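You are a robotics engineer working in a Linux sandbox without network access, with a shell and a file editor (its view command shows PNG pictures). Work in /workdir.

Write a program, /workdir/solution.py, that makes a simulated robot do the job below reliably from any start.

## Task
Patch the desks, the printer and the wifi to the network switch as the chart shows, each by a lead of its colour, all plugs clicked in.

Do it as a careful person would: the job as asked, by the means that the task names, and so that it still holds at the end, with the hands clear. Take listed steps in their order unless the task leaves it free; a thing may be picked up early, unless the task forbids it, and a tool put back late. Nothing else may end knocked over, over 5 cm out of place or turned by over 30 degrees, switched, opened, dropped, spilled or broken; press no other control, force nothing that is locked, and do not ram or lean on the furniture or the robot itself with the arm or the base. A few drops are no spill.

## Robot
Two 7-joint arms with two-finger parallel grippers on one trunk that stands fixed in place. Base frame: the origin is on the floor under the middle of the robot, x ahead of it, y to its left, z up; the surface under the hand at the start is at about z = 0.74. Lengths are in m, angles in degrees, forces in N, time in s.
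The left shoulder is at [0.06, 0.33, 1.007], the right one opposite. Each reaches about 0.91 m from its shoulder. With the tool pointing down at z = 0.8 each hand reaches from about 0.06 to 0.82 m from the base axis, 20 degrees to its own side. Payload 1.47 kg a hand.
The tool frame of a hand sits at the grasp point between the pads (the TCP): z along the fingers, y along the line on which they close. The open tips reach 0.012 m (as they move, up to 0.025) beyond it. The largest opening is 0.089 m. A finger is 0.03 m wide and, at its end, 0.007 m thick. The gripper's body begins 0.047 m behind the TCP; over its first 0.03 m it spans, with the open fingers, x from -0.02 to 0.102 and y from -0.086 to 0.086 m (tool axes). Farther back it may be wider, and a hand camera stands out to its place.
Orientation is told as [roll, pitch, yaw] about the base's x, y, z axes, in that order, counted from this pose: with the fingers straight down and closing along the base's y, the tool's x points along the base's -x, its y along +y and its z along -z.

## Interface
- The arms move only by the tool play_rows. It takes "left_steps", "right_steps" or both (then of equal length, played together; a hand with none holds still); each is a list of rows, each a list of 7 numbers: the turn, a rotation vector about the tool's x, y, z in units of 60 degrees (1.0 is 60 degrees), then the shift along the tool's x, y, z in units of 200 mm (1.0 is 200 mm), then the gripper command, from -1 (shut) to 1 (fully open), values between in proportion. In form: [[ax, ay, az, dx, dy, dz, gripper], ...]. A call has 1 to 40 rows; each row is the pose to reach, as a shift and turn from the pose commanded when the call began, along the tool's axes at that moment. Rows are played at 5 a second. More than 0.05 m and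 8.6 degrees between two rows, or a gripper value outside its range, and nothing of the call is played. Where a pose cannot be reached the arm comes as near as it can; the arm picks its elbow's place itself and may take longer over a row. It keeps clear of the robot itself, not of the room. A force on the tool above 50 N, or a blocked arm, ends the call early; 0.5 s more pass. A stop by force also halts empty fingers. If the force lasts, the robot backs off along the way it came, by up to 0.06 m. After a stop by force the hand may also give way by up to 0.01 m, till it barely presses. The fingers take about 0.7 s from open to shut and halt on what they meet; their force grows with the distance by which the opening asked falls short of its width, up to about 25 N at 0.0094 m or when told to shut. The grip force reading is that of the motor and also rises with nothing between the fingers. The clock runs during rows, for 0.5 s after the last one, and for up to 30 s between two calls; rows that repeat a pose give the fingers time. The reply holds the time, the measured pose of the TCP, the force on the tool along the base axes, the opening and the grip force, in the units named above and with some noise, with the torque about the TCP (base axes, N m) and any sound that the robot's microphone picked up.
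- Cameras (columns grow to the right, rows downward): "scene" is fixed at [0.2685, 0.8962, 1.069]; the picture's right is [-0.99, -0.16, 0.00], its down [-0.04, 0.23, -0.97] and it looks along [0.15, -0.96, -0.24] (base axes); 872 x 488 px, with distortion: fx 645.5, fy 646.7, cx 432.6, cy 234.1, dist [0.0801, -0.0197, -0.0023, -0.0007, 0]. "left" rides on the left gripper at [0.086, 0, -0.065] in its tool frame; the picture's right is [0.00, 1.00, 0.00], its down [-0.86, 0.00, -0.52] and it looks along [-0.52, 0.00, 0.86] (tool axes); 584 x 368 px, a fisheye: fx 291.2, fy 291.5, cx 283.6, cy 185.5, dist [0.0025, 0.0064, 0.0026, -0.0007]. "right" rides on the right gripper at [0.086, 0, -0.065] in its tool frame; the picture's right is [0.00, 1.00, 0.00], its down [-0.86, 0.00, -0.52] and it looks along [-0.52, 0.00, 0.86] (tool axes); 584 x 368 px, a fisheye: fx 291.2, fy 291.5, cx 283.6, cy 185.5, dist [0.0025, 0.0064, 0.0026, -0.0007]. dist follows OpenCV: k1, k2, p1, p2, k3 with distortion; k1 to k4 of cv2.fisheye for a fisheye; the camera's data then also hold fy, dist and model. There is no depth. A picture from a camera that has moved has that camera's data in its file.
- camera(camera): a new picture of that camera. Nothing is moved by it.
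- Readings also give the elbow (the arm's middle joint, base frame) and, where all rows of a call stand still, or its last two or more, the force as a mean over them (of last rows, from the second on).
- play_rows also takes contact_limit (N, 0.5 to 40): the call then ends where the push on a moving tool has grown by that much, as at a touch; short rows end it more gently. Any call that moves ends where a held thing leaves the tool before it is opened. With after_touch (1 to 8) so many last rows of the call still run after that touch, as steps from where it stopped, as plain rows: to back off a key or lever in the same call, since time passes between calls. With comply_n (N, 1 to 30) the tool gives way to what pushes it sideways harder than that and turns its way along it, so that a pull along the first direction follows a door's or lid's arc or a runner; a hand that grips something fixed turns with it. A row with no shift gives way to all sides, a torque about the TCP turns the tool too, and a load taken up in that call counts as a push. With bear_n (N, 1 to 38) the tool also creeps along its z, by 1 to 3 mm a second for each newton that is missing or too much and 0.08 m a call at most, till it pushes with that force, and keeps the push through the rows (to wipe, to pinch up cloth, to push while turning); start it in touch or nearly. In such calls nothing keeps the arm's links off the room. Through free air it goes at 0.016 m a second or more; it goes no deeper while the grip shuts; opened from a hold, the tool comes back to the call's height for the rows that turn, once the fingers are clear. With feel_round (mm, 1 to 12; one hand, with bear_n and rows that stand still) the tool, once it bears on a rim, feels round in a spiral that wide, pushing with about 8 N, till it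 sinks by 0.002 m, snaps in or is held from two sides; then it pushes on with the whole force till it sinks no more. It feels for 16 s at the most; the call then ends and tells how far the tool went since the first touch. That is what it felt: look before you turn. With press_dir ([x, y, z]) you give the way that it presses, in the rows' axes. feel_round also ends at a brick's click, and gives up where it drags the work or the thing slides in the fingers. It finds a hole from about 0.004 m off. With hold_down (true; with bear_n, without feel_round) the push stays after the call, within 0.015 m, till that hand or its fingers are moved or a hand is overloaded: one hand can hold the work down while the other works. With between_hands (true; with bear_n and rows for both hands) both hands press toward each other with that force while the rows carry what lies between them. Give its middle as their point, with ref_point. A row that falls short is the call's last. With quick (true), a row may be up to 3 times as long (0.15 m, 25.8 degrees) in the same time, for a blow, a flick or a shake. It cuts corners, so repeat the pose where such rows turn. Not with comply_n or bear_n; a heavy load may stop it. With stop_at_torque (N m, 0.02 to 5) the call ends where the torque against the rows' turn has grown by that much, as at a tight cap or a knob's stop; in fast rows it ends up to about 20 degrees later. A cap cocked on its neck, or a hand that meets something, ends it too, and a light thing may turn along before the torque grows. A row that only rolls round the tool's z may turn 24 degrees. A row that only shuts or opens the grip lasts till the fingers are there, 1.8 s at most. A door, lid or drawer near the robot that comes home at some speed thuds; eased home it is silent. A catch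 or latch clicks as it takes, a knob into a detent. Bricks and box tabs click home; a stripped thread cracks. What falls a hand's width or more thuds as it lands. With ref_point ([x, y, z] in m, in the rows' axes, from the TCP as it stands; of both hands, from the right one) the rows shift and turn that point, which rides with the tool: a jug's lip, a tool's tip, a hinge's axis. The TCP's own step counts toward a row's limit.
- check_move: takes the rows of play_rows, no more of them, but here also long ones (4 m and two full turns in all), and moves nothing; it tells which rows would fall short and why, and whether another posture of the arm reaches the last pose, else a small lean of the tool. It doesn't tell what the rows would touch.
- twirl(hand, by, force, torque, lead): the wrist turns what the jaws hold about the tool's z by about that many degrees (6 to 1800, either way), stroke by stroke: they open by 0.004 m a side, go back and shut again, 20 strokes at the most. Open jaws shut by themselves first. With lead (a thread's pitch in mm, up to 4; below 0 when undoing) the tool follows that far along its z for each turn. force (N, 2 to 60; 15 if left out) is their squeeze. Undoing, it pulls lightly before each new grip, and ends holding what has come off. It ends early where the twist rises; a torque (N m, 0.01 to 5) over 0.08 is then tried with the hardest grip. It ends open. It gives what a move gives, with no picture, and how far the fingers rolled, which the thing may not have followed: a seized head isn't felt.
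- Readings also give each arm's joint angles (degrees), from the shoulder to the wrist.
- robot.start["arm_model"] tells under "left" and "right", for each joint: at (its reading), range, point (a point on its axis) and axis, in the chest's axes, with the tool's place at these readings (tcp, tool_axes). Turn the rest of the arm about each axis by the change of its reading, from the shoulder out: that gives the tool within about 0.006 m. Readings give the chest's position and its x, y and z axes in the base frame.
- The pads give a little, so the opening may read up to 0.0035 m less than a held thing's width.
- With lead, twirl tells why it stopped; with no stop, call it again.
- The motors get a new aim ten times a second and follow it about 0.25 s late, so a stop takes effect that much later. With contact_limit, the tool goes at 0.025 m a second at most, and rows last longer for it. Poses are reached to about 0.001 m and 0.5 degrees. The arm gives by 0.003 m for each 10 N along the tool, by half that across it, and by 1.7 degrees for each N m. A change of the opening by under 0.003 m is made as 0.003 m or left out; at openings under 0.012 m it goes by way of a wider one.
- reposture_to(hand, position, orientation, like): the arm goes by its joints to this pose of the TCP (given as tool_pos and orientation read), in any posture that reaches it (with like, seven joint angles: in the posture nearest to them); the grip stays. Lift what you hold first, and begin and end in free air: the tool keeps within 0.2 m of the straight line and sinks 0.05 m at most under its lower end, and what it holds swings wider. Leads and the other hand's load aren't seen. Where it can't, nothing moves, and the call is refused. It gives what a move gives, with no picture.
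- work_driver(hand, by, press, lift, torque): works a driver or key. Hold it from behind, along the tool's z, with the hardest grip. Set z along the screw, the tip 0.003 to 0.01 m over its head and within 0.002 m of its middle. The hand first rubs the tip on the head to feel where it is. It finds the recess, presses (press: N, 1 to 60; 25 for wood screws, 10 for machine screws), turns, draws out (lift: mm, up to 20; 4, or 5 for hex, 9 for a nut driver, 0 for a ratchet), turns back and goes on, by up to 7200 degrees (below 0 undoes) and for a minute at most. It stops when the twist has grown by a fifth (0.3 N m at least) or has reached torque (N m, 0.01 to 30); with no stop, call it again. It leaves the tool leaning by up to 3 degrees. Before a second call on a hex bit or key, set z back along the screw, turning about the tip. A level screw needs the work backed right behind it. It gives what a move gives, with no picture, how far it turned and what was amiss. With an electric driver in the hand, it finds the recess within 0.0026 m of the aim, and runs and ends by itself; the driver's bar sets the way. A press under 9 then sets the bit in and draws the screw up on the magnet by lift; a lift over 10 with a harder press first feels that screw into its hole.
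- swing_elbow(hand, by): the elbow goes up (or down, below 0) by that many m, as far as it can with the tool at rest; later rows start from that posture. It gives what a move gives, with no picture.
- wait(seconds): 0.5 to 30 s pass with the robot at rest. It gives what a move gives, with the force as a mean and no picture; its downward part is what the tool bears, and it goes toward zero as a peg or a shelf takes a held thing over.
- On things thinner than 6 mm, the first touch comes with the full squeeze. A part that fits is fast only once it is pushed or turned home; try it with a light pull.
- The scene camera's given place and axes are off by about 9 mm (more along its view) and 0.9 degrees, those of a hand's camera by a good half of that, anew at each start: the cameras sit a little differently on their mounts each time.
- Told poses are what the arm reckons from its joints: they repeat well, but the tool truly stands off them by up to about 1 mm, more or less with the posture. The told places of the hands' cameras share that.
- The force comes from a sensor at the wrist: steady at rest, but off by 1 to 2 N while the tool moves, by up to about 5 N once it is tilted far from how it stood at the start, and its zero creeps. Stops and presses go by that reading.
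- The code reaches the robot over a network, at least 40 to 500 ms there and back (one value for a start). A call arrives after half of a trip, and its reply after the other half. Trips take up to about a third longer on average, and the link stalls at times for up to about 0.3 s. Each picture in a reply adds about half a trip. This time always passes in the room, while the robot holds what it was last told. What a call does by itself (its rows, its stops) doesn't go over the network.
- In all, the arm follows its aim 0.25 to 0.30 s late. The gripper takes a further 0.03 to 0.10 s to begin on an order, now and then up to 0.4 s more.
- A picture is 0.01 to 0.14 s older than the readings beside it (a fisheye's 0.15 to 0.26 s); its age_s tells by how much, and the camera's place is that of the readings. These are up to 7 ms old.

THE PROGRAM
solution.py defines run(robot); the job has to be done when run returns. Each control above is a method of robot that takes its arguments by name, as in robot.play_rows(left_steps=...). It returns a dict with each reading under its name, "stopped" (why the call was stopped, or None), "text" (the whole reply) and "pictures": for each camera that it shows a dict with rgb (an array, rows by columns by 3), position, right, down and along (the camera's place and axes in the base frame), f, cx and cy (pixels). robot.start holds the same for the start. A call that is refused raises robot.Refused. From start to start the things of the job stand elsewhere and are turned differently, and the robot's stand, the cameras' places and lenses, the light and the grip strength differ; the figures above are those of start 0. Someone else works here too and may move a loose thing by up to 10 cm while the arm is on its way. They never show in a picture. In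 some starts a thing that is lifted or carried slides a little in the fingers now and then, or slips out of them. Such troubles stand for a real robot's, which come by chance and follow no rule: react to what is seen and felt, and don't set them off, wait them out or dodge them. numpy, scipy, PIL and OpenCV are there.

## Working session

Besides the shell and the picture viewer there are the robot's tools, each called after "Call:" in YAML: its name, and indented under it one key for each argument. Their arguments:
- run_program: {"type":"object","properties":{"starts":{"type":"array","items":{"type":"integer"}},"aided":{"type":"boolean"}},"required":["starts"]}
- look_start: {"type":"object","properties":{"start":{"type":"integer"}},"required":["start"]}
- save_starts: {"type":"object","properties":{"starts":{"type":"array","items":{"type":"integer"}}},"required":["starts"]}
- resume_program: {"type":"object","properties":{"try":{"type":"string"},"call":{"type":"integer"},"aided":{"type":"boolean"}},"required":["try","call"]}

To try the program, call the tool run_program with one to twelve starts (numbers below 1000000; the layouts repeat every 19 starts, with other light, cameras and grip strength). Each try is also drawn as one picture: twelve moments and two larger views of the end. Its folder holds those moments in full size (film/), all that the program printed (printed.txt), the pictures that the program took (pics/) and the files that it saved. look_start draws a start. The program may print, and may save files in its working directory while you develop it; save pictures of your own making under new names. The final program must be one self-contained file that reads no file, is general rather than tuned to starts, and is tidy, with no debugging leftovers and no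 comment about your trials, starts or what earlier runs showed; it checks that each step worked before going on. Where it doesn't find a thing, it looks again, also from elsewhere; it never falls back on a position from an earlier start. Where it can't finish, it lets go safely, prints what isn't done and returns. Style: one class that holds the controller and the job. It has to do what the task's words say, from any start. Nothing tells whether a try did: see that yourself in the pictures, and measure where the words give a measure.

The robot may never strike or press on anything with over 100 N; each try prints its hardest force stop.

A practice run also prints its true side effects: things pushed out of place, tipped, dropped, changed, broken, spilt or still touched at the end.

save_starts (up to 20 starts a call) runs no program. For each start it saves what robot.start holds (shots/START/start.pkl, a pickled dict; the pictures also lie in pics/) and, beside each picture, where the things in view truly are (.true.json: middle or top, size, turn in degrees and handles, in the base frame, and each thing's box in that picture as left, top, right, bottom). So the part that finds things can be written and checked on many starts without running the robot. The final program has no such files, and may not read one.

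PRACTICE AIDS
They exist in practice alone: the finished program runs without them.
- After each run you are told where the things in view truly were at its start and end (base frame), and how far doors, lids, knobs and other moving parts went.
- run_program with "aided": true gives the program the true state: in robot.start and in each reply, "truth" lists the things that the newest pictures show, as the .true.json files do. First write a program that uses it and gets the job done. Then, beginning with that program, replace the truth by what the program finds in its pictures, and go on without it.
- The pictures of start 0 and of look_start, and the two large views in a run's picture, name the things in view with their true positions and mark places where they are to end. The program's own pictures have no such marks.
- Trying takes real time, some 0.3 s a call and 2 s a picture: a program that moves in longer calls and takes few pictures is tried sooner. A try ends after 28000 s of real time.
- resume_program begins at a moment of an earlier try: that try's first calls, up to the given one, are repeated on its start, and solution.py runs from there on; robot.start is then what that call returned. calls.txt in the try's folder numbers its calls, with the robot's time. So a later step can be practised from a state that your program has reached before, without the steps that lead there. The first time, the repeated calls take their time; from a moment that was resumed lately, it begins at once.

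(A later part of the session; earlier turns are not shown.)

```bash
cd /workdir && cat src/d_plan.py
```

```text
# ---------------------------------------------------------------- room for the hands

def wrist_at(hand, pose):
    """Where the wrist is with a hand at a pose: up the tool's axis, and from there toward the shoulder."""
    axis = tool_axes(*pose[3:])[:, 2]
    aside = SHOULDERS[hand] - pose[:3]
    aside -= (aside @ axis) * axis
    return pose[:3] - WRIST * axis + WRIST_CRANK * aside / np.linalg.norm(aside)


def stretch(hand, pose):
    """How far the wrist is from the shoulder with a hand at a pose."""
    return np.linalg.norm(wrist_at(hand, pose) - SHOULDERS[hand])


def reaches(hand, pose):
    """Whether a hand can stand at a pose, clear of both shoulders.

    A hand that is turned inward of its arm makes the elbow swing out, on the right toward the file rack.
    """
    own, other = (pose[:2] - SHOULDERS[which][:2] for which in (hand, OTHER[hand]))
    least = max(28 - 90 * np.hypot(*own), {"left": -12, "right": 6}[hand])
    return (FOLDED < stretch(hand, pose) < REACH and np.hypot(*own) > 0.23 and np.hypot(*other) > 0.275
            and SIDE[hand] * pose[1] > -0.25 and least < SIDE[hand] * (pose[5] - heading_of(own)) < 300)


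@functools.cache
def gripper_points():
    """Points all over the fingers, their links, the gripper's body, its camera and the wrist, in the tool frame."""
    blocks = (((-0.015, 0.015), 0.025, (-0.018, TIP_LENGTH)), ((-0.02, 0.02), 0.05, (-0.04, -0.03)),
              ((-0.022, 0.022), 0.066, (-0.06, -0.042)), ((-0.035, 0.035), 0.053, (-0.2, -0.047)),
              ((-0.055, 0.0), 0.04, (-0.2, -0.083)), ((0.035, 0.115), 0.025, (-0.12, -0.045)),
              ((-0.05, 0.05), 0.05, (-WRIST - 0.05, -WRIST)))
    return np.vstack([lattice(np.linspace(*x, 5), np.linspace(-y, y, 7), np.linspace(*z, 2)) for x, y, z in blocks])


def gripper_at(pose):
    return pose[:3] + gripper_points() @ tool_axes(*pose[3:]).T


def hand_balls(hand, pose):
    """The middles and radii of balls that cover the fingers, the camera, the gripper and the forearm."""
    local = np.array([[0, 0, 0], [0.09, 0, -0.08], *[[0, 0, -back] for back in np.linspace(0.06, WRIST + 0.02, 6)]])
    middles = pose[:3] + local @ tool_axes(*pose[3:]).T
    forearm = np.outer([0.05, 0.1, 0.15, 0.2], direction(heading_of(SHOULDERS[hand] - middles[-1])))
    return np.vstack([middles, middles[-1] + forearm]), np.repeat([0.03, 0.035, 0.058], [1, 1, 10])


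def hands_apart(hand, pose, other_pose, margin=0.01):
    """Whether a hand can come down to a pose beside the other one, each on its own side."""
    others, other_radii = hand_balls(OTHER[hand], other_pose)
    middles, radii = hand_balls(hand, pose)
    lifts = np.linspace(0, max(TRAVEL_Z - pose[2], 0), 4)[:, None, None, None] * UP
    gaps = np.linalg.norm(middles[:, None] + lifts - others, axis=-1) - radii[:, None] - other_radii
    return gaps.min() > margin and SIDE[hand] * (pose[1] - other_pose[1]) > 0.02


def parking(hand):
    """The pose in which a hand is out of the other one's way."""
    return np.array([0.36, SIDE[hand] * 0.42, PARKING_Z, 0, 0, SIDE[hand] * 60])


def leaning(pose, grasp, angle):
    """A pose with the hand of this grasp leaning toward its own side."""
    return np.array([*pose[:3], SIDE[grasp.hand] * (angle if grasp.flip else -angle), *pose[4:]])


def rolled(pose, roll):
    """A pose with the hand rolled about the plug between its finger tips."""
    plug = pose[:3] + GRIP_HEIGHT * tool_axes(*pose[3:])[:, 2]
    return np.array([*(plug - GRIP_HEIGHT * tool_axes(roll, *pose[4:])[:, 2]), roll, *pose[4:]])


def seen_plugs(leads):
    """The leads' loose plugs, but for those that are only guessed."""
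    return [plug for lead in leads for plug in lead.plugs.values() if plug.score > 0]


def add_plugs(bench, plugs):
    """Mark plugs on the bench, with their noses, which have no colour, as things that no finger may come down on."""
    along = np.arange(-BODY[0] / 2, NOSE_TIP - 0.001, 0.001)
    spots = lattice(along, np.linspace(-0.005, 0.005, 11), [-0.004, 0, 0.004])
    for plug in plugs:
        cells = np.int32(np.round((plug.pose[:3] + spots @ plug_axes(plug.pose).T - bench.low) / bench.cell))
        bench.filled[tuple(cells.clip(0, np.array(bench.filled.shape) - 1).T)] = 3


def without(bench, plugs):
    """The bench with these plugs and their halves of the cord taken off it."""
    kept = np.ones(bench.filled.shape[:2], np.uint8)
    for plug in plugs:
        cells = plan_cells(bench, np.vstack([plug.pose[:2] + 0.022 * direction(plug.pose[5])[:2], plug.cord]))
        cv2.polylines(kept, [cells], False, 0, 6)
        cv2.polylines(kept, [cells[:2]], False, 0, 10)
    return SimpleNamespace(**{**vars(bench), "filled": bench.filled * kept[..., None]})


def clutter(bench, pose, opening, core):
    """The volume of leads, in cubic mm, in the way of fingers that come down round a core this wide."""
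    spots = lattice(np.linspace(-0.016, 0.016, 17), np.arange(core / 2 + 0.003, opening / 2 + 0.013, 0.002),
                    np.arange(0.004, 0.05, 0.004))
    spots = spots[(spots[:, 1] < opening / 2 + 0.0075) | (spots[:, 2] > 0.014)]
    axes = np.array([direction(pose[5]), direction(pose[5] + 90), UP])
    return 16 * filled_at(bench, pose[:3] - TIP_LENGTH * UP + np.vstack([spots, spots * [1, -1, 1]]) @ axes).sum()


def room_plan(bench, leads=()):
    """For each place, the distances to the nearest lead and to the nearest plug, with these leads drawn in."""
    taken = np.uint8(cv2.blur(bench.filled.max(2), (2, 2)) > 0.4)
    plugs = np.zeros_like(taken)
    cv2.polylines(taken, [plan_cells(bench, lead.cord) for lead in leads], False, 1, 2)
    for plug in seen_plugs(leads):
        ends = plug.pose[:3] + np.outer([-0.008, 0.021], direction(plug.pose[5]))
        cv2.polylines(plugs, [plan_cells(bench, ends)], False, 1, 5)
    return SimpleNamespace(leads=distances(bench, taken | plugs), plugs=distances(bench, plugs))


def cramp(bench, room, poses):
    """How cramped plugs would lie at these x, y and headings; over 1 if other plugs would bar the fingers."""
    forward = np.stack([np.cos(np.radians(poses[..., 2])), np.sin(np.radians(poses[..., 2]))], -1)
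    along = poses[..., None, :2] + np.array([-0.025, -0.01, 0.005, 0.02])[:, None] * forward[..., None, :]
    off_leads = np.minimum(plan_at(bench, room.leads, along), plan_at(bench, bench.off_arcs, along))
    off_plugs = plan_at(bench, room.plugs, along[..., :3, :]).min(-1)
    return np.clip(1 - off_leads / 0.035, 0, 1).mean(-1) + np.interp(off_plugs, [0.014, 0.027], [1, 0])


def roomiest_rest(bench, room, grasp):
    """The one of a grasp's resting poses at which its plug would lie least cramped."""
    return grasp.rests[cramp(bench, room, np.array(grasp.rests)[:, [0, 1, 5]] - [0, 0, grasp.flip]).argmin()]


def arc_outline(ports):
    """The corners of the blunt V in which a patched lead hangs between two ports, the left one first."""
    left, right = (port[:2] for port in ports)
    sag = np.sqrt(max((CORD_LENGTH / 2 - 0.015) ** 2 - np.sum((left - right) ** 2) / 4, 0))
    apex = (left + right) / 2 - [0.042 + sag, 0]
    return np.array([left, left - [0.064, 0], apex + [0, 0.016], apex - [0, 0.016], right - [0.064, 0], right])


# ---------------------------------------------------------------- moving a loose lead

def trailed(pose, bend, shift):
    """Where a plug trails to as its lead's bend is shifted."""
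    leg = pose[:2] - bend
    return turned(pose, bend, wrap(heading_of(leg - shift) - heading_of(leg))) + [*shift, 0, 0, 0, 0]


def draws(lead):
    """The ways to draw a lead back by its bend, each a turn about the bend and a shift, with the plugs' new poses."""
    middle = np.mean([plug.pose for plug in lead.plugs.values()], axis=0)
    for slant, length in itertools.product(range(-60, 61, 15), np.arange(0.04, 0.26, 0.015)):
        shift = length * direction(heading_of(lead.bend - middle[:2]) + slant)[:2]
        turn = trailed(middle, lead.bend, shift)[5] - middle[5]
        plugs = {hand: trailed(plug.pose, lead.bend, shift) for hand, plug in lead.plugs.items()}
        yield SimpleNamespace(part="bend", turn=turn, shift=shift, lift=0.02, plugs=plugs, cost=0)


def swings(lead, part):
    """The same for swinging one plug round the bend and pulling it on; the legs may cross only to undo a weave."""
    plug, other, side = lead.plugs[part], lead.plugs[OTHER[part]], SIDE[part]
    for turn, length in np.vstack([lattice(np.arange(-90, 121, 3), [0]),
                                   lattice(np.arange(-90, 121, 10), np.arange(0.04, 0.21, 0.04))]):
        turn *= side
        heading = heading_of(plug.pose[:2] - lead.bend) + turn
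        shift = length * direction(heading)[:2]
        plugs = {part: turned(plug.pose, lead.bend, turn) + [*shift, 0, 0, 0, 0],
                 OTHER[part]: trailed(other.pose, lead.bend, shift)}
        spread = spread_of([plugs[hand] for hand in HANDS], lead.bend + shift)
        if (-45 if lead.woven else 12) < spread < 105 and abs(turn) + 100 * length > 7:
            yield SimpleNamespace(part=part, turn=turn, shift=shift, lift=0.05, plugs=plugs,
                                  cost=2 * (spread < 12) + 3 * (plug is other))


def can_slide(bench, room, lead, move):
    """Whether a swing takes a plug a short way from the other one, over bare table."""
    if move.shift.any() or not 0 < SIDE[move.part] * move.turn < 20:
        return False
    way = np.linspace(lead.plugs[move.part].pose, move.plugs[move.part], 8)
    return plan_at(bench, room.leads, way[3:]).min() > 0.012


def weave_after(lead, move):
    """By how many crossings a lead stays woven with others, if a swung leg comes to lie on top of all."""
    if move.part == "bend" or move.shift.any():
        return lead.woven
    way = SIDE[move.part]
    cord, pose = lead.cord[::way], move.plugs[move.part]
    met = [(other, [(i if way > 0 else len(cord) - 2 - i, j, lower) for i, j, lower in crossed[::way]])
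           for other, crossed in lead.crossed]
    free = min([len(cord) // 2, *(i for _, crossed in met for i, _, lower in crossed if lower)])
    if free < 24:
        return lead.woven
    leg = np.linspace(pose[:2] + 0.014 * direction(pose[5])[:2], cord[free], free + 1)
    woven = 0
    for other, crossed in met:
        after = [(i, j, False) for i, j in crossing_places(leg, other.cord)]
        after += [place for place in crossed if place[0] >= free]
        woven += max(weave(after), weave(crossed) * (len(after) >= len(crossed)))
    return woven


def hooking_cost(bench, room, lead, move):
    """What speaks against dragging a lead's trailing plugs over other leads: the sooner they meet one, the more."""
    legs = np.array([plug.pose[:2] for plug in lead.plugs.values()]) - lead.bend
    pulls = np.linspace(0, 1, 12)[1:, None, None] * move.shift
    shrinking = np.linalg.norm(legs, axis=-1, keepdims=True) / np.linalg.norm(legs - pulls, axis=-1, keepdims=True)
    trails = lead.bend + pulls + (legs - pulls) * shrinking
    hooking = (plan_at(bench, room.leads, trails) < 0.012) & (plan_at(bench, bench.off_arcs, trails) > 0.015)
    dragged = hooking.any(0) & [move.shift.any() and hand != move.part for hand in lead.plugs]
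    return np.sum(dragged * (3 - hooking.argmax(0) / 5))


def move_cost(bench, room, lead, move):
    """What speaks against a move: its length, the leads in its way, and how it leaves the plugs and the bend."""
    before = np.array([plug.pose for plug in lead.plugs.values()])
    after = np.array([move.plugs[hand] for hand in lead.plugs])
    bend = lead.bend + move.shift
    legs = np.linspace(np.linspace(before[:, :2], lead.bend, 7), np.linspace(after[:, :2], bend, 7), 6)
    swept = plan_at(bench, room.leads, legs) < 0.012
    toward_boxes = legs[-1, ::6, :, 0] - np.maximum(legs[0, ::6, :, 0], bench.edge + TABLE_DEPTH - 0.04)
    return (3 * np.linalg.norm((after - before)[:, :2], axis=1).max() + abs(move.turn) / 150
            + 2 * swept.mean() + 5 * swept[-1].mean() * (not lead.sure)
            + hooking_cost(bench, room, lead, move)
            + 2 * cramp(bench, room, after[:, [0, 1, 5]]).sum()
            + 120 * np.maximum(0.03 - plan_at(bench, bench.off_arcs, after), 0).sum()
            + 8 * (plan_at(bench, bench.off_arcs, bend) == 0)
            + np.interp(abs(spread_of(after, bend)), [4, 8.5, 18], [3, 0.5, 0])
            + np.interp(bench.edge - bend[0], [0, 0.05, 0.11, 0.12], [0, 0.2, 1, 100])
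            + np.interp(after[:, 0].min() - bench.edge, [0.04, 0.05, 0.08], [100, 1, 0])
            + np.interp(bench.end - legs[-1, ..., 1].max(), [0, 0.04], [4, 0])
            + 100 * toward_boxes.clip(0, 0.1).max())
```

```bash
cd /workdir && sed -n 1,480p src/e_job.py
```

```text
# ---------------------------------------------------------------- the controller and the job

class Patcher:
    """Moves the two arms and patches the leads.

    A tool pose is x, y, z, roll, pitch and yaw; its yaw counts on past half a turn.
    """

    def __init__(self, robot):
        self.robot, self.reply, self.sounds = robot, robot.start, ""
        self.pose = {hand: np.zeros(6) for hand in HANDS}
        self.pose = {hand: self.measured(hand) for hand in HANDS}
        self.opening = dict.fromkeys(HANDS, LOOK_OPENING)
        self.mounts = {hand: np.zeros(6) for hand in HANDS}
        self.boxes, self.middle, self.labels, self.jobs = {}, None, {}, []
        self.tried = []         # places of earlier grasps that did not patch a lead
        self.moves = []         # the colours and parts of the leads moved since one was patched
        self.patience = 6       # how many more swings may be spent on undoing weaves
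        self.in_hand = None     # where the lead that is being worked on was last laid

    # ------------------------------------------------------------ moving

    def measured(self, hand):
        pose = np.array([*self.reply[f"{hand}_tool_pos"], *self.reply[f"{hand}_orientation"]], float)
        pose[5] = self.pose[hand][5] + wrap(pose[5] - self.pose[hand][5])
        return pose

    def force(self, hand):
        return np.array(self.reply[f"{hand}_ft_force"], float)

    def width(self, hand):
        return self.reply[f"{hand}_opening"]

    def row(self, hand, pose):
        axes = tool_axes(*self.pose[hand][3:])
        turn = Rotation.from_matrix(axes.T @ tool_axes(*pose[3:])).as_rotvec(degrees=True)
        shift = axes.T @ (pose[:3] - self.pose[hand][:3])
        return [*map(float, turn / 60), *map(float, shift / 0.2), 2 * self.opening[hand] / FULL_OPENING - 1]

    def move(self, routes, step=0.045, hold=1, pressing=False, **limits):
        """Take the hands through their poses in straight lines; false if they were stopped or fell short.

        Unless a hand is pressing, and so stands off its aim, its pose is then read anew.
        """
        stops = np.array([[self.pose[hand], *route, *route[-1:] * (max(map(len, routes.values())) - len(route))]
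                          for hand, route in routes.items()]).swapaxes(0, 1)
        path = []
        for start, end in itertools.pairwise(stops):
            count = np.linalg.norm((end - start).reshape(-1, 2, 3), axis=-1) / [step, min(600 * step, 8)]
            path += list(np.linspace(start, end, int(np.ceil(max(count.max(), 1))) + 1)[1:])
        path = np.array(path + path[-1:] * hold)
        self.sounds = ""
        for first in range(0, len(path), 20):
            parts = dict(zip(routes, path[first:first + 20].swapaxes(0, 1)))
            self.reply = self.robot.play_rows(
                **{f"{hand}_steps": [self.row(hand, pose) for pose in part] for hand, part in parts.items()}, **limits)
            self.sounds += " ".join(line for line in self.reply["text"].splitlines() if "heard" in line)
            for hand, part in parts.items():
                self.pose[hand] = part[-1]
            stopped = self.reply["stopped"] or "out of reach" in self.reply["text"]
            if stopped:
                break
        if stopped or not pressing:
            self.pose.update({hand: self.measured(hand) for hand in routes})
        return not stopped

    def go(self, hand, *route, **options):
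        return self.move({hand: route}, **options)

    def travel(self, poses, **options):
        """Take the hands through free air, over the file rack if it is in the way; after a stop, up."""
        lines = {hand: np.linspace(self.pose[hand], pose, 16) for hand, pose in poses.items()}
        blocked = [k for k, pose in enumerate(lines.get("right", [])) if self.middle is not None and self.in_rack(pose)]
        stops = [max(blocked[0] - 1, 0), min(blocked[-1] + 1, 15)] if blocked else []
        routes = {hand: [*(at_height(pose, PARKING_Z) if hand == "right" else pose for pose in line[stops]), line[-1]]
                  for hand, line in lines.items()}
        arrived = self.move(routes, **options)
        if self.reply["stopped"]:
            self.move({hand: [self.pose[hand] + 0.05 * HIGHER] for hand in poses}, step=0.01)
        elbow = self.reply["right_elbow"]
        if self.middle is not None and elbow[1] < self.middle[1] + RACK[1, 1] + 0.05 and elbow[2] < PARKING_Z + 0.1:
            with contextlib.suppress(self.robot.Refused):
                self.reply = self.robot.swing_elbow(hand="right", by=0.15)
        return arrived

    def grip(self, hand, opening):
        self.opening[hand] = opening
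        self.go(hand, self.pose[hand], hold=0, pressing=True)

    def holding(self, hand):
        return self.opening[hand] == 0 and self.width(hand) > 0.002

    def carry(self, routes):
        """Move gently among the leads; if something catches, go a little back and give false."""
        for poses in zip(*routes.values()):
            starts = dict(self.pose)
            if not self.move({hand: [pose] for hand, pose in zip(routes, poses)}, step=0.02, hold=0, contact_limit=4):
                backs = {hand: starts[hand] - self.pose[hand] for hand in routes}
                self.move({hand: [self.pose[hand] + back * 0.02 / max(np.linalg.norm(back[:3]), 0.02)]
                           for hand, back in backs.items()}, step=0.01, hold=0)
                return False
        return True

    def hoist(self, poses, height):
        """Carry the hands to a height over these poses, both nearer to the shoulder of an arm that would not reach."""
        poses, shift = {hand: at_height(pose, height) for hand, pose in poses.items()}, np.zeros(6)
        for hand, pose in poses.items():
            while stretch(hand, pose + shift) > REACH:
                shift[:3] += 0.005 * direction(heading_of(SHOULDERS[hand] - pose[:3]))
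        return self.carry({hand: [pose + shift] for hand, pose in poses.items()})

    def rise(self, hand):
        """Take the empty hand up out of the leads, trying to each side if a cord clings to it."""
        for aside in (0, 90, -90, 180):
            if self.carry({hand: [at_height(self.pose[hand], max(self.pose[hand][2], CARRY_Z))]}):
                return
            pose = self.pose[hand] + [*(0.02 * direction(aside)), 0, 0, 0]
            if self.gripper_clear(pose):
                self.carry({hand: [pose]})

    def lower(self, hand, pose):
        """Go gently down to a pose, or till something is touched and then a little back."""
        route = [at_height(pose, min(pose[2] + above, self.pose[hand][2])) for above in (0.008, 0.0055, 0.0035, 0.0017)]
        if not self.go(hand, *route, pose, step=0.004, hold=0, contact_limit=3):
            self.go(hand, self.pose[hand] + 0.0008 * HIGHER, hold=0)

    def park(self):
        """Take both hands aside and raise the elbows, which creep outward as the arms work."""
        self.move({hand: [at_height(self.pose[hand], max(self.pose[hand][2], TRAVEL_Z))] for hand in HANDS}, hold=0)
        if not any(self.travel({hand: parking(hand) for hand in HANDS}) for _ in range(3)):
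            return
        for hand in HANDS:
            if np.abs(np.array(self.reply[f"{hand}_joint angles"])[[2, 4]]).max() > 15:
                pose = [*map(float, parking(hand))]
                with contextlib.suppress(self.robot.Refused):
                    self.reply = self.robot.reposture_to(
                        hand=hand, position=pose[:3], orientation=pose[3:], like=ELBOW_UP)
                self.pose[hand] = self.measured(hand)

    def in_rack(self, pose):
        """Whether the gripper or the right wrist's housing would touch the file rack at a pose."""
        points = np.vstack([gripper_at(pose), wrist_at("right", pose) - [0, 0.08, 0.013]]) - self.middle
        return np.all((points > RACK[0]) & (points < RACK[1]), axis=1).any()

    def gripper_clear(self, pose, margin=0.003):
        """Whether the gripper keeps off the boxes and the file rack at a pose."""
        points = gripper_at(pose)
        return not (self.in_rack(pose) or any(inside_box(box, points, margin).any() for box in self.boxes.values()))

    def can_stand(self, hand, pose):
        """Whether a hand can go to a pose, beside the other one if that is holding a plug."""
        return (reaches(hand, pose) and self.gripper_clear(pose)
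                and (not self.holding(OTHER[hand]) or hands_apart(hand, pose, self.pose[OTHER[hand]])))

    # ------------------------------------------------------------ looking

    def look(self, hand):
        view = make_view(self.robot.camera(camera=hand)["pictures"][hand], self.mounts[hand])
        view.hand, view.opening = hand, self.width(hand)
        return view

    def look_at_leads(self, hand):
        return add_layers(self.look(hand), self.boxes, self.middle, self.measured(hand))

    def find_boxes(self):
        """Find the panel and the switch, calibrate the cameras on them and note their labels."""
        for back, aside in ((0, 0), (0.06, 0.08), (0.06, -0.08), (0.12, 0)):
            routes = {hand: [[0.42 - back, 0.04 + aside + SIDE[hand] * 0.16, 0.96, 0, -30, 0]] for hand in HANDS}
            self.move(routes, hold=2)
            views = [self.look(hand) for hand in HANDS]
            matches, boxes = zip(*[find_box(view, BOX_OF[view.hand]) for view in views])
            if matches[0] < 0.7 or matches[1] < 0.4 or boxes[0][1] - boxes[1][1] < 0.9 * BOX_SIZE[1]:
                continue
            boxes = dict(zip(HANDS, boxes))
            for distance, pitch, yaw in ((0.20, -30, 0), (0.19, -25, 22), (0.19, -25, -15), (0.19, -5, 0)):
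                sight = tool_axes(0, pitch - 20, yaw)[:, 2]
                routes = {hand: [camera_pose(boxes[hand][:3] - distance * sight, pitch, yaw)] for hand in HANDS}
                self.move(routes, hold=2)
                views += [self.look(hand) for hand in HANDS]
                if len(views) == 4:
                    boxes = {view.hand: find_box(view, BOX_OF[view.hand])[1] for view in views[2:]}
            boxes, mounts, agreed = calibrate(views, {BOX_OF[hand]: boxes[hand] for hand in HANDS}, self.mounts)
            if min(agreed.values()) >= 2 * PORTS:
                self.boxes, self.mounts = boxes, mounts
                self.middle = (boxes["panel"][:3] + boxes["switch"][:3]) / 2 - PORT_HEIGHT * UP
                for hand, kind in BOX_OF.items():
                    close = [remount(view, mounts[hand]) for view in views[2:] if view.hand == hand]
                    self.labels[kind] = port_labels(close, boxes[kind], kind)
                return True
        return False

    def find_jobs(self):
        """Read the chart behind the boxes until two pictures agree."""
        readings = []
        stands = ((0, 0.35, -54), (0.03, 0.34, -58), (-0.03, 0.37, -50))
        for hand, (aside, height, pitch) in itertools.product(HANDS, stands):
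            self.travel({OTHER[hand]: parking(OTHER[hand])})
            self.travel({hand: np.array([*(self.middle + [-0.10, SIDE[hand] * aside, height]), 0, pitch, 0])}, hold=2)
            jobs = read_chart(self.look(hand), self.middle, self.labels)
            if jobs and jobs in readings:
                self.jobs = jobs
                break
            readings.append(jobs)
        return bool(self.jobs)

    def map_from(self, views):
        arcs = [self.arc(job) for job in self.jobs if len(job.seated) == 2]
        return map_bench(views, self.middle, arcs)

    def survey(self, attempt):
        """Map the leads from ten places over the bench, which shift from one attempt to the next."""
        shift = 0.02 * min(attempt, 1) * direction(135 * attempt) - [0.01, 0.01, 0] * np.sign([attempt] * 3)
        self.opening = dict.fromkeys(HANDS, LOOK_OPENING)
        self.park()
        views = []
        for x, y, pitch in SURVEY:
            poses = {}
            for hand in HANDS:
                for nearer in np.arange(0, 0.3, 0.01):
                    centre = self.middle + (shift + [x - nearer, y + nearer / 4, 0.29]) * [1, SIDE[hand], 1]
                    bearing = SIDE[hand] * heading_of(centre + [0.08, 0, 0] - SHOULDERS[hand])
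                    poses[hand] = camera_pose(centre, pitch, SIDE[hand] * max(bearing + 12, 0))
                    if stretch(hand, poses[hand]) < REACH:
                        break
            self.travel(poses, hold=2)
            views += [self.look_at_leads(hand) for hand in HANDS]
        return self.map_from(views)

    def look_round(self, hand, pose):
        """Map the surroundings of a grasp with one hand's camera."""
        centre = np.array([*pose[:2], TABLE_Z + 0.23]) - 0.04 * direction(pose[5])
        poses = [camera_pose(centre + 0.085 * direction(pose[5] + side), 0, pose[5]) for side in range(0, 360, 60)]
        poses = [at_height(pose, TRAVEL_Z), *filter(functools.partial(self.can_stand, hand), poses)]
        views = []
        for k in np.unique(np.linspace(0, len(poses) - 1, 4).round().astype(int)):
            self.travel({hand: poses[k]}, hold=2)
            views.append(self.look_at_leads(hand))
        return self.map_from(views)

    def port(self, job, kind):
        return port_place(self.boxes[kind], job.ports[kind])

    def arc(self, job):
        return arc_outline([self.port(job, kind) for kind in self.boxes])

    def seated_pose(self, job, kind):
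        heading = self.boxes[kind][3]
        return np.array([*(self.port(job, kind) - (NOSE_TIP - SEATED_DEPTH) * direction(heading)), 0, 0, heading])

    def seated_poses(self, colour):
        return [self.seated_pose(job, kind) for job in self.jobs if job.colour == colour for kind in job.seated]

    def check_seated(self, bench):
        """Reopen the ports that are seen to have lost their plugs."""
        for job in self.jobs:
            for kind in list(job.seated):
                body = self.seated_pose(job, kind)[:3] + lattice([-0.008, -0.004, 0.0], [-0.003, 0.003], [0.0])
                sights = [colours_at(view, body) for view in bench.views if len(steep_part(view, body))]
                shown = [colours.sum(-1).mean() for colours, seen in sights if seen.all()]
                if len(shown) >= 2 and np.median(shown) < 0.25:
                    job.seated.remove(kind)

    def find_leads(self, bench):
        """The leads that are still to be patched; one that is seated at one end has its job."""
        leads = []
        for colour in range(len(COLOURS)):
            jobs = [job for job in self.jobs if job.colour == colour and len(job.seated) < 2]
            if not jobs:
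                continue
            count = sum(2 - len(job.seated) for job in jobs)
            plugs = find_plugs(bench, colour, count, self.seated_poses(colour))
            anchors = [SimpleNamespace(colour=colour, pose=self.seated_pose(job, *job.seated), job=job)
                       for job in jobs if job.seated]
            complete = sum(plug.score > 0.45 for plug in plugs) == count
            found = []
            for plug, other, sure in pair_plugs(bench, anchors + plugs, complete):
                lead = make_lead(plug, other, sure)
                if hasattr(plug, "job"):
                    lead.job = plug.job
                    lead.plugs = {hand: other for hand in HANDS if BOX_OF[hand] not in plug.job.seated}
                if not hasattr(other, "job"):
                    found.append(lead)
            while (len(found) < len(jobs) and not anchors
                   and (ends := find_half(bench, plugs, found) or find_stray(bench, colour, found))):
                found.append(make_lead(*ends, False))
            leads += found
        return leads

    # ------------------------------------------------------------ planning

    def ill_luck(self, pose):
        return 0.6 * sum(np.linalg.norm(pose[:2] - place) < 0.012 for place in self.tried)

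    def stances(self, hand, place, heading, tilt=0):
        """The half turns and poses with which a hand can close on a thing lying along a heading."""
        for flip in (0, SIDE[hand] * 180):
            pose = np.array([*place, 0, tilt if flip else -tilt, wrap(heading) + flip])
            if self.can_stand(hand, pose):
                yield flip, pose

    def plan_grasp(self, bench, hand, plug, job, daring=1):
        """A hand's best grasp on a plug, or none if the fingers have no room."""
        tilt = 0 if stretch(hand, self.seated_pose(job, BOX_OF[hand]) + GRIP_HEIGHT * HIGHER) < REACH else FAR_TILT
        grasps = []
        for back, back_cost in ((0.0085, 0), (0.0045, 0.15), (0.0125, 0.1)):
            place = plug.pose[:3] - back * direction(plug.pose[5]) + GRIP_HEIGHT * UP
            for (flip, pose), (opening, opening_cost) in itertools.product(
                    self.stances(hand, place, plug.pose[5], tilt), ((0.028, 0), (0.023, 0.1), (0.019, 0.3))):
                risk = clutter(bench, pose, opening, BODY[1]) / 150 + self.ill_luck(pose)
                if risk < daring:
                    grasps.append(SimpleNamespace(
                        hand=hand, plug=plug, flip=flip, pose=pose, opening=opening, back=back, pitch=tilt,
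                        cost=risk + back_cost + opening_cost + 0.4 * bool(flip)))
        return min(grasps, key=lambda grasp: grasp.cost, default=None)

    def plan_swing(self, first, second, bend):
        """The route that takes the first plug up and aside, its hand leaning out of the second one's way if it can."""
        hand, side = first.hand, SIDE[first.hand]
        route = [at_height(first.pose, SWING_Z) + [*(0.012 * direction(heading_of(bend - first.pose[:2]))), 0, 0, 0]]
        coming = 0.8 * at_height(second.pose, TRAVEL_Z) + 0.2 * parking(second.hand)
        for angle in range(0, 91, 5):
            route.append(turned(route[0], bend, side * angle) - [0, 0, 0, 0, 0, 0.5 * side * angle])
            if route[-1][0] < self.middle[0] - TABLE_DEPTH + 0.01 or not self.can_stand(hand, route[-1]):
                return None
            for lean in (LEAN, LEAN / 2, 0):
                end = leaning(route[-1], first, lean)
                if (np.linalg.norm(end[:2] - second.pose[:2]) > SPREAD + 0.002 * (LEAN - lean)
                        and self.can_stand(hand, end)
                        and all(hands_apart(second.hand, pose, end, 0.035) for pose in (second.pose, coming))):
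                    return [route[0], route[len(route) // 2], end]
        return None

    def plan_pickup(self, bench, lead):
        """A grasp on each loose plug, and the first plug's swing."""
        job = self.job_for(lead)
        if lead.job:
            grasp = self.plan_grasp(bench, *next(iter(lead.plugs.items())), job)
            return grasp and SimpleNamespace(grasps=[grasp], swing=[], cost=grasp.cost)
        if not lead.sure or min(plan_at(bench, bench.off_arcs, plug.pose) for plug in lead.plugs.values()) < 0.01:
            return None
        plans = []
        for hand, plug in lead.plugs.items():
            other = lead.plugs[OTHER[hand]]
            first = self.plan_grasp(bench, hand, plug, job)
            second = first and self.plan_grasp(without(bench, [plug]), OTHER[hand], other, job)
            swing = second and self.plan_swing(first, second, lead.bend)
            if swing:
                cost = (first.cost + second.cost + 2 * np.linalg.norm((swing[-1] - swing[0])[:2])
                        + 2 * underneath(crossings(bench, plug, other, -8)))
                plans.append(SimpleNamespace(grasps=[first, second], swing=swing, cost=cost))
        return min(plans, key=lambda plan: plan.cost, default=None)

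    def holds_at(self, bench, place, heading, opening, core, index, cost):
        """Either hand's holds on a thing as wide as this core; among the patched leads they cost more."""
        for hand in HANDS:
            for flip, pose in self.stances(hand, place, heading):
                risk = (clutter(bench, pose, opening, core) / 120 + self.ill_luck(pose)
                        + 60 * max(0.025 - plan_at(bench, bench.off_arcs, pose), 0))
                yield SimpleNamespace(hand=hand, pose=pose, opening=opening, core=core, index=index,
                                      cost=cost + risk + 0.3 * bool(flip) - 0.5 * SIDE[hand] * pose[1])

    def cord_holds(self, bench, colour, cord, indices):
        """The holds on a cord at those of these points where it is seen on the table."""
        heights = cord_heights(bench, colour, cord)
        for k in indices:
            if np.isnan(heights[k]) or cord[k, 0] < bench.edge:
                continue
            heading = heading_of(cord[k - 2] - cord[k + 2])
            bend = abs(wrap(heading_of(cord[k - 3] - cord[k]) - heading_of(cord[k] - cord[k + 3])))
            height = max(heights[k] - 0.005, TABLE_Z - 0.001) + TIP_LENGTH
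            for opening, aside in ((0.02, 0), (0.014, 0), (0.014, 0.0025), (0.014, -0.0025)):
                place = [*cord[k], height] + aside * direction(heading + 90)
                cost = bend / 60 + 30 * (0.01 - opening / 2 + abs(aside))
                yield from self.holds_at(bench, place, heading, opening, 0.008, k, cost)

    def plug_holds(self, bench, plug):
        """The holds on the body of a plug that is well seen."""
        for ahead in (0, 0.008, 0.016, -0.008, -0.016) if plug.score > 0.45 else ():
            place = plug.pose[:3] + ahead * direction(plug.pose[5]) + GRIP_HEIGHT * UP
            yield from self.holds_at(bench, place, plug.pose[5], 0.022, 0.016, -1, 0.9 + 15 * abs(ahead))

    def top_holds(self, bench, plug, side):
        """The holds with the shut finger tips on top of a plug that lies on the table, a little to one side."""
        if plug.score > 0.45 and plug.pose[2] < TABLE_Z + 0.0085:
            place = plug.pose[:3] + 0.002 * direction(plug.pose[5] + side * 90) + (BODY[2] / 2 + TIP_LENGTH) * UP
            yield from self.holds_at(bench, place, plug.pose[5], 0.0, 0.0, -1, 2.2)

    def awkwardness(self, plugs, bend):
        """How ill plugs at these poses would lie for the two hands, with some allowance for their lying otherwise."""
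        cost, detour, grasps = 0.0, 2.5, []
        for hand, plug in plugs.items():
            place, side = np.array([*plug[:2], TABLE_Z + BODY[2] / 2 + GRIP_HEIGHT]), SIDE[hand]
            away = np.linalg.norm(plug[:2] - self.middle[:2] - [-0.22, side * 0.12])
            askew = abs(wrap(plug[5] - side * 30))
            detour += 8 * max(away - 0.1, 0) + max(askew - 30, 0) / 35
            stance = next(self.stances(hand, place, plug[5]), None)
            if stance:
                flip, pose = stance
                grasps.append(SimpleNamespace(hand=hand, flip=flip, pose=pose))
                cost += 0.4 * bool(flip) + 0.8 * (not reaches(hand, pose + [0.015, -side * 0.02, 0, 0, 0, -side * 15]))
            else:
                cost += 1.5 + 3 * away
        orders = sum(bool(self.plan_swing(*order, bend)) for order in (grasps, grasps[::-1])) if len(grasps) == 2 else 0
        return cost + [detour, 0.3, 0][orders]

    def leg_holds(self, bench, lead, part):
        """The holds by which a plug can be swung: on its leg alone, the upper one of crossed legs.

        The leg may run among the patched cords only if the bend lies there.
        """
        plug, other = lead.plugs[part], lead.plugs[OTHER[part]]
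        covered = plan_at(bench, bench.off_arcs, np.vstack([plug.pose[:2], plug.cord])) == 0
        trapped = covered[-4:].any()
        pinned = 2 * underneath(crossings(bench, plug, other, -8)) + 8 * covered[:1 if trapped else None].any()
        for hold in [*self.plug_holds(bench, plug), *self.top_holds(bench, plug, SIDE[part]),
                     *self.cord_holds(bench, lead.colour, plug.cord, range(3, 20, 2))]:
            doubled = (hold.index > 0 and hold.pose[2] < TABLE_Z + TIP_LENGTH + 0.008
                       and np.linalg.norm(other.cord - hold.pose[:2], axis=1).min() < 0.006)
            hold.cost += np.interp(hold.index, [1, 13, 19], [0.1, 1.3, 3]) + 3 * doubled + pinned
            if trapped or not covered[hold.index + 1:].any():
                yield hold

    def best_holds(self, bench, lead, part):
        """The best hold of each kind by a lead's bend, or at one of its plugs."""
        if part == "bend":
            holds = list(self.cord_holds(bench, lead.colour, lead.cord, range(21, len(lead.cord) - 21, 2)))
            for hold in holds:
                hold.index -= len(lead.cord) // 2
                hold.cost += 0.05 * abs(hold.index)
        else:
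            holds = list(self.leg_holds(bench, lead, part))
        holds.sort(key=lambda hold: -hold.cost)
        return [*{(hold.hand, hold.pose[5] // 60, hold.core): hold for hold in holds}.values()]

    def barred(self, bench, lead, hand):
        """Whether a hand can reach its plug of a lead but finds no room for its fingers."""
        plug = lead.plugs[hand]
        return (any(self.stances(hand, plug.pose[:3] + GRIP_HEIGHT * UP, plug.pose[5]))
                and not self.plan_grasp(without(bench, [lead.plugs[OTHER[hand]]]), hand, plug, self.job_for(lead)))

    def plan_move(self, bench, lead, others):
        """How to move a lead that cannot be picked up: draw it into the open, or swing a plug to its hand."""
        room = room_plan(without(bench, lead.plugs.values()), others)
        holds = {part: self.best_holds(bench, lead, part) for part in ("bend", *HANDS)}
        moves = [*draws(lead), *(move for hand in HANDS if holds[hand] for move in swings(lead, hand))]
        barred = [hand for hand in HANDS if self.barred(bench, lead, hand)]
        for move in moves:
            move.undone = lead.woven and lead.woven - weave_after(lead, move)
            move.cost += move_cost(bench, room, lead, move) - 2.5 * move.undone - 10 * (move.undone > 0)
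            left_barred = sum(np.linalg.norm((move.plugs[hand] - lead.plugs[hand].pose)[:2]) < 0.02 for hand in barred)
            move.cost += 4 * (0 < left_barred == len(barred)) + 2.5 * self.moves.count((lead.colour, move.part))
        best = SimpleNamespace(cost=50, route=None)
        pairs = [(move, hold) for move in moves for hold in holds[move.part]
                 if hold.core or can_slide(bench, room, lead, move)]
        for move, hold in sorted(pairs, key=lambda pair: pair[0].cost + pair[1].cost):
            if move.cost + hold.cost > best.cost:
                break
            route = [turned(hold.pose, lead.bend, part * move.turn) + [*(part * move.shift), move.lift, 0, 0, 0]
                     for part in (0, 0.5, 1)]
            if all(self.can_stand(hold.hand, pose) for pose in [*route, at_height(route[-1], TABLE_Z + TIP_LENGTH)]):
                cost = move.cost + hold.cost
                if move.undone <= 0:
                    cost += self.awkwardness(move.plugs, lead.bend + move.shift)
                if cost < best.cost:
                    best = SimpleNamespace(cost=cost, hold=hold, route=route, move=move, colour=lead.colour)
        return best if best.route else None

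    def job_for(self, lead):
        """A lead's own job, or else the widest open one of its colour, whose cord will cover least."""
        jobs = [job for job in self.jobs if job.colour == lead.colour and not job.seated]
        return lead.job or max(jobs, key=lambda job: np.ptp(self.arc(job)[:, 1]), default=None)

    def rank(self, bench, leads):
        """Order the leads from the top down; first the one in hand, then those that patched cords would trap."""
        off_zone = distances(bench, zone_plan(bench, [self.arc(job) for job in self.jobs]))
        under = np.zeros((len(leads), len(leads)))
        for k, lead in enumerate(leads):
            met = [crossings(bench, lead, other) if other is not lead else [] for other in leads]
```

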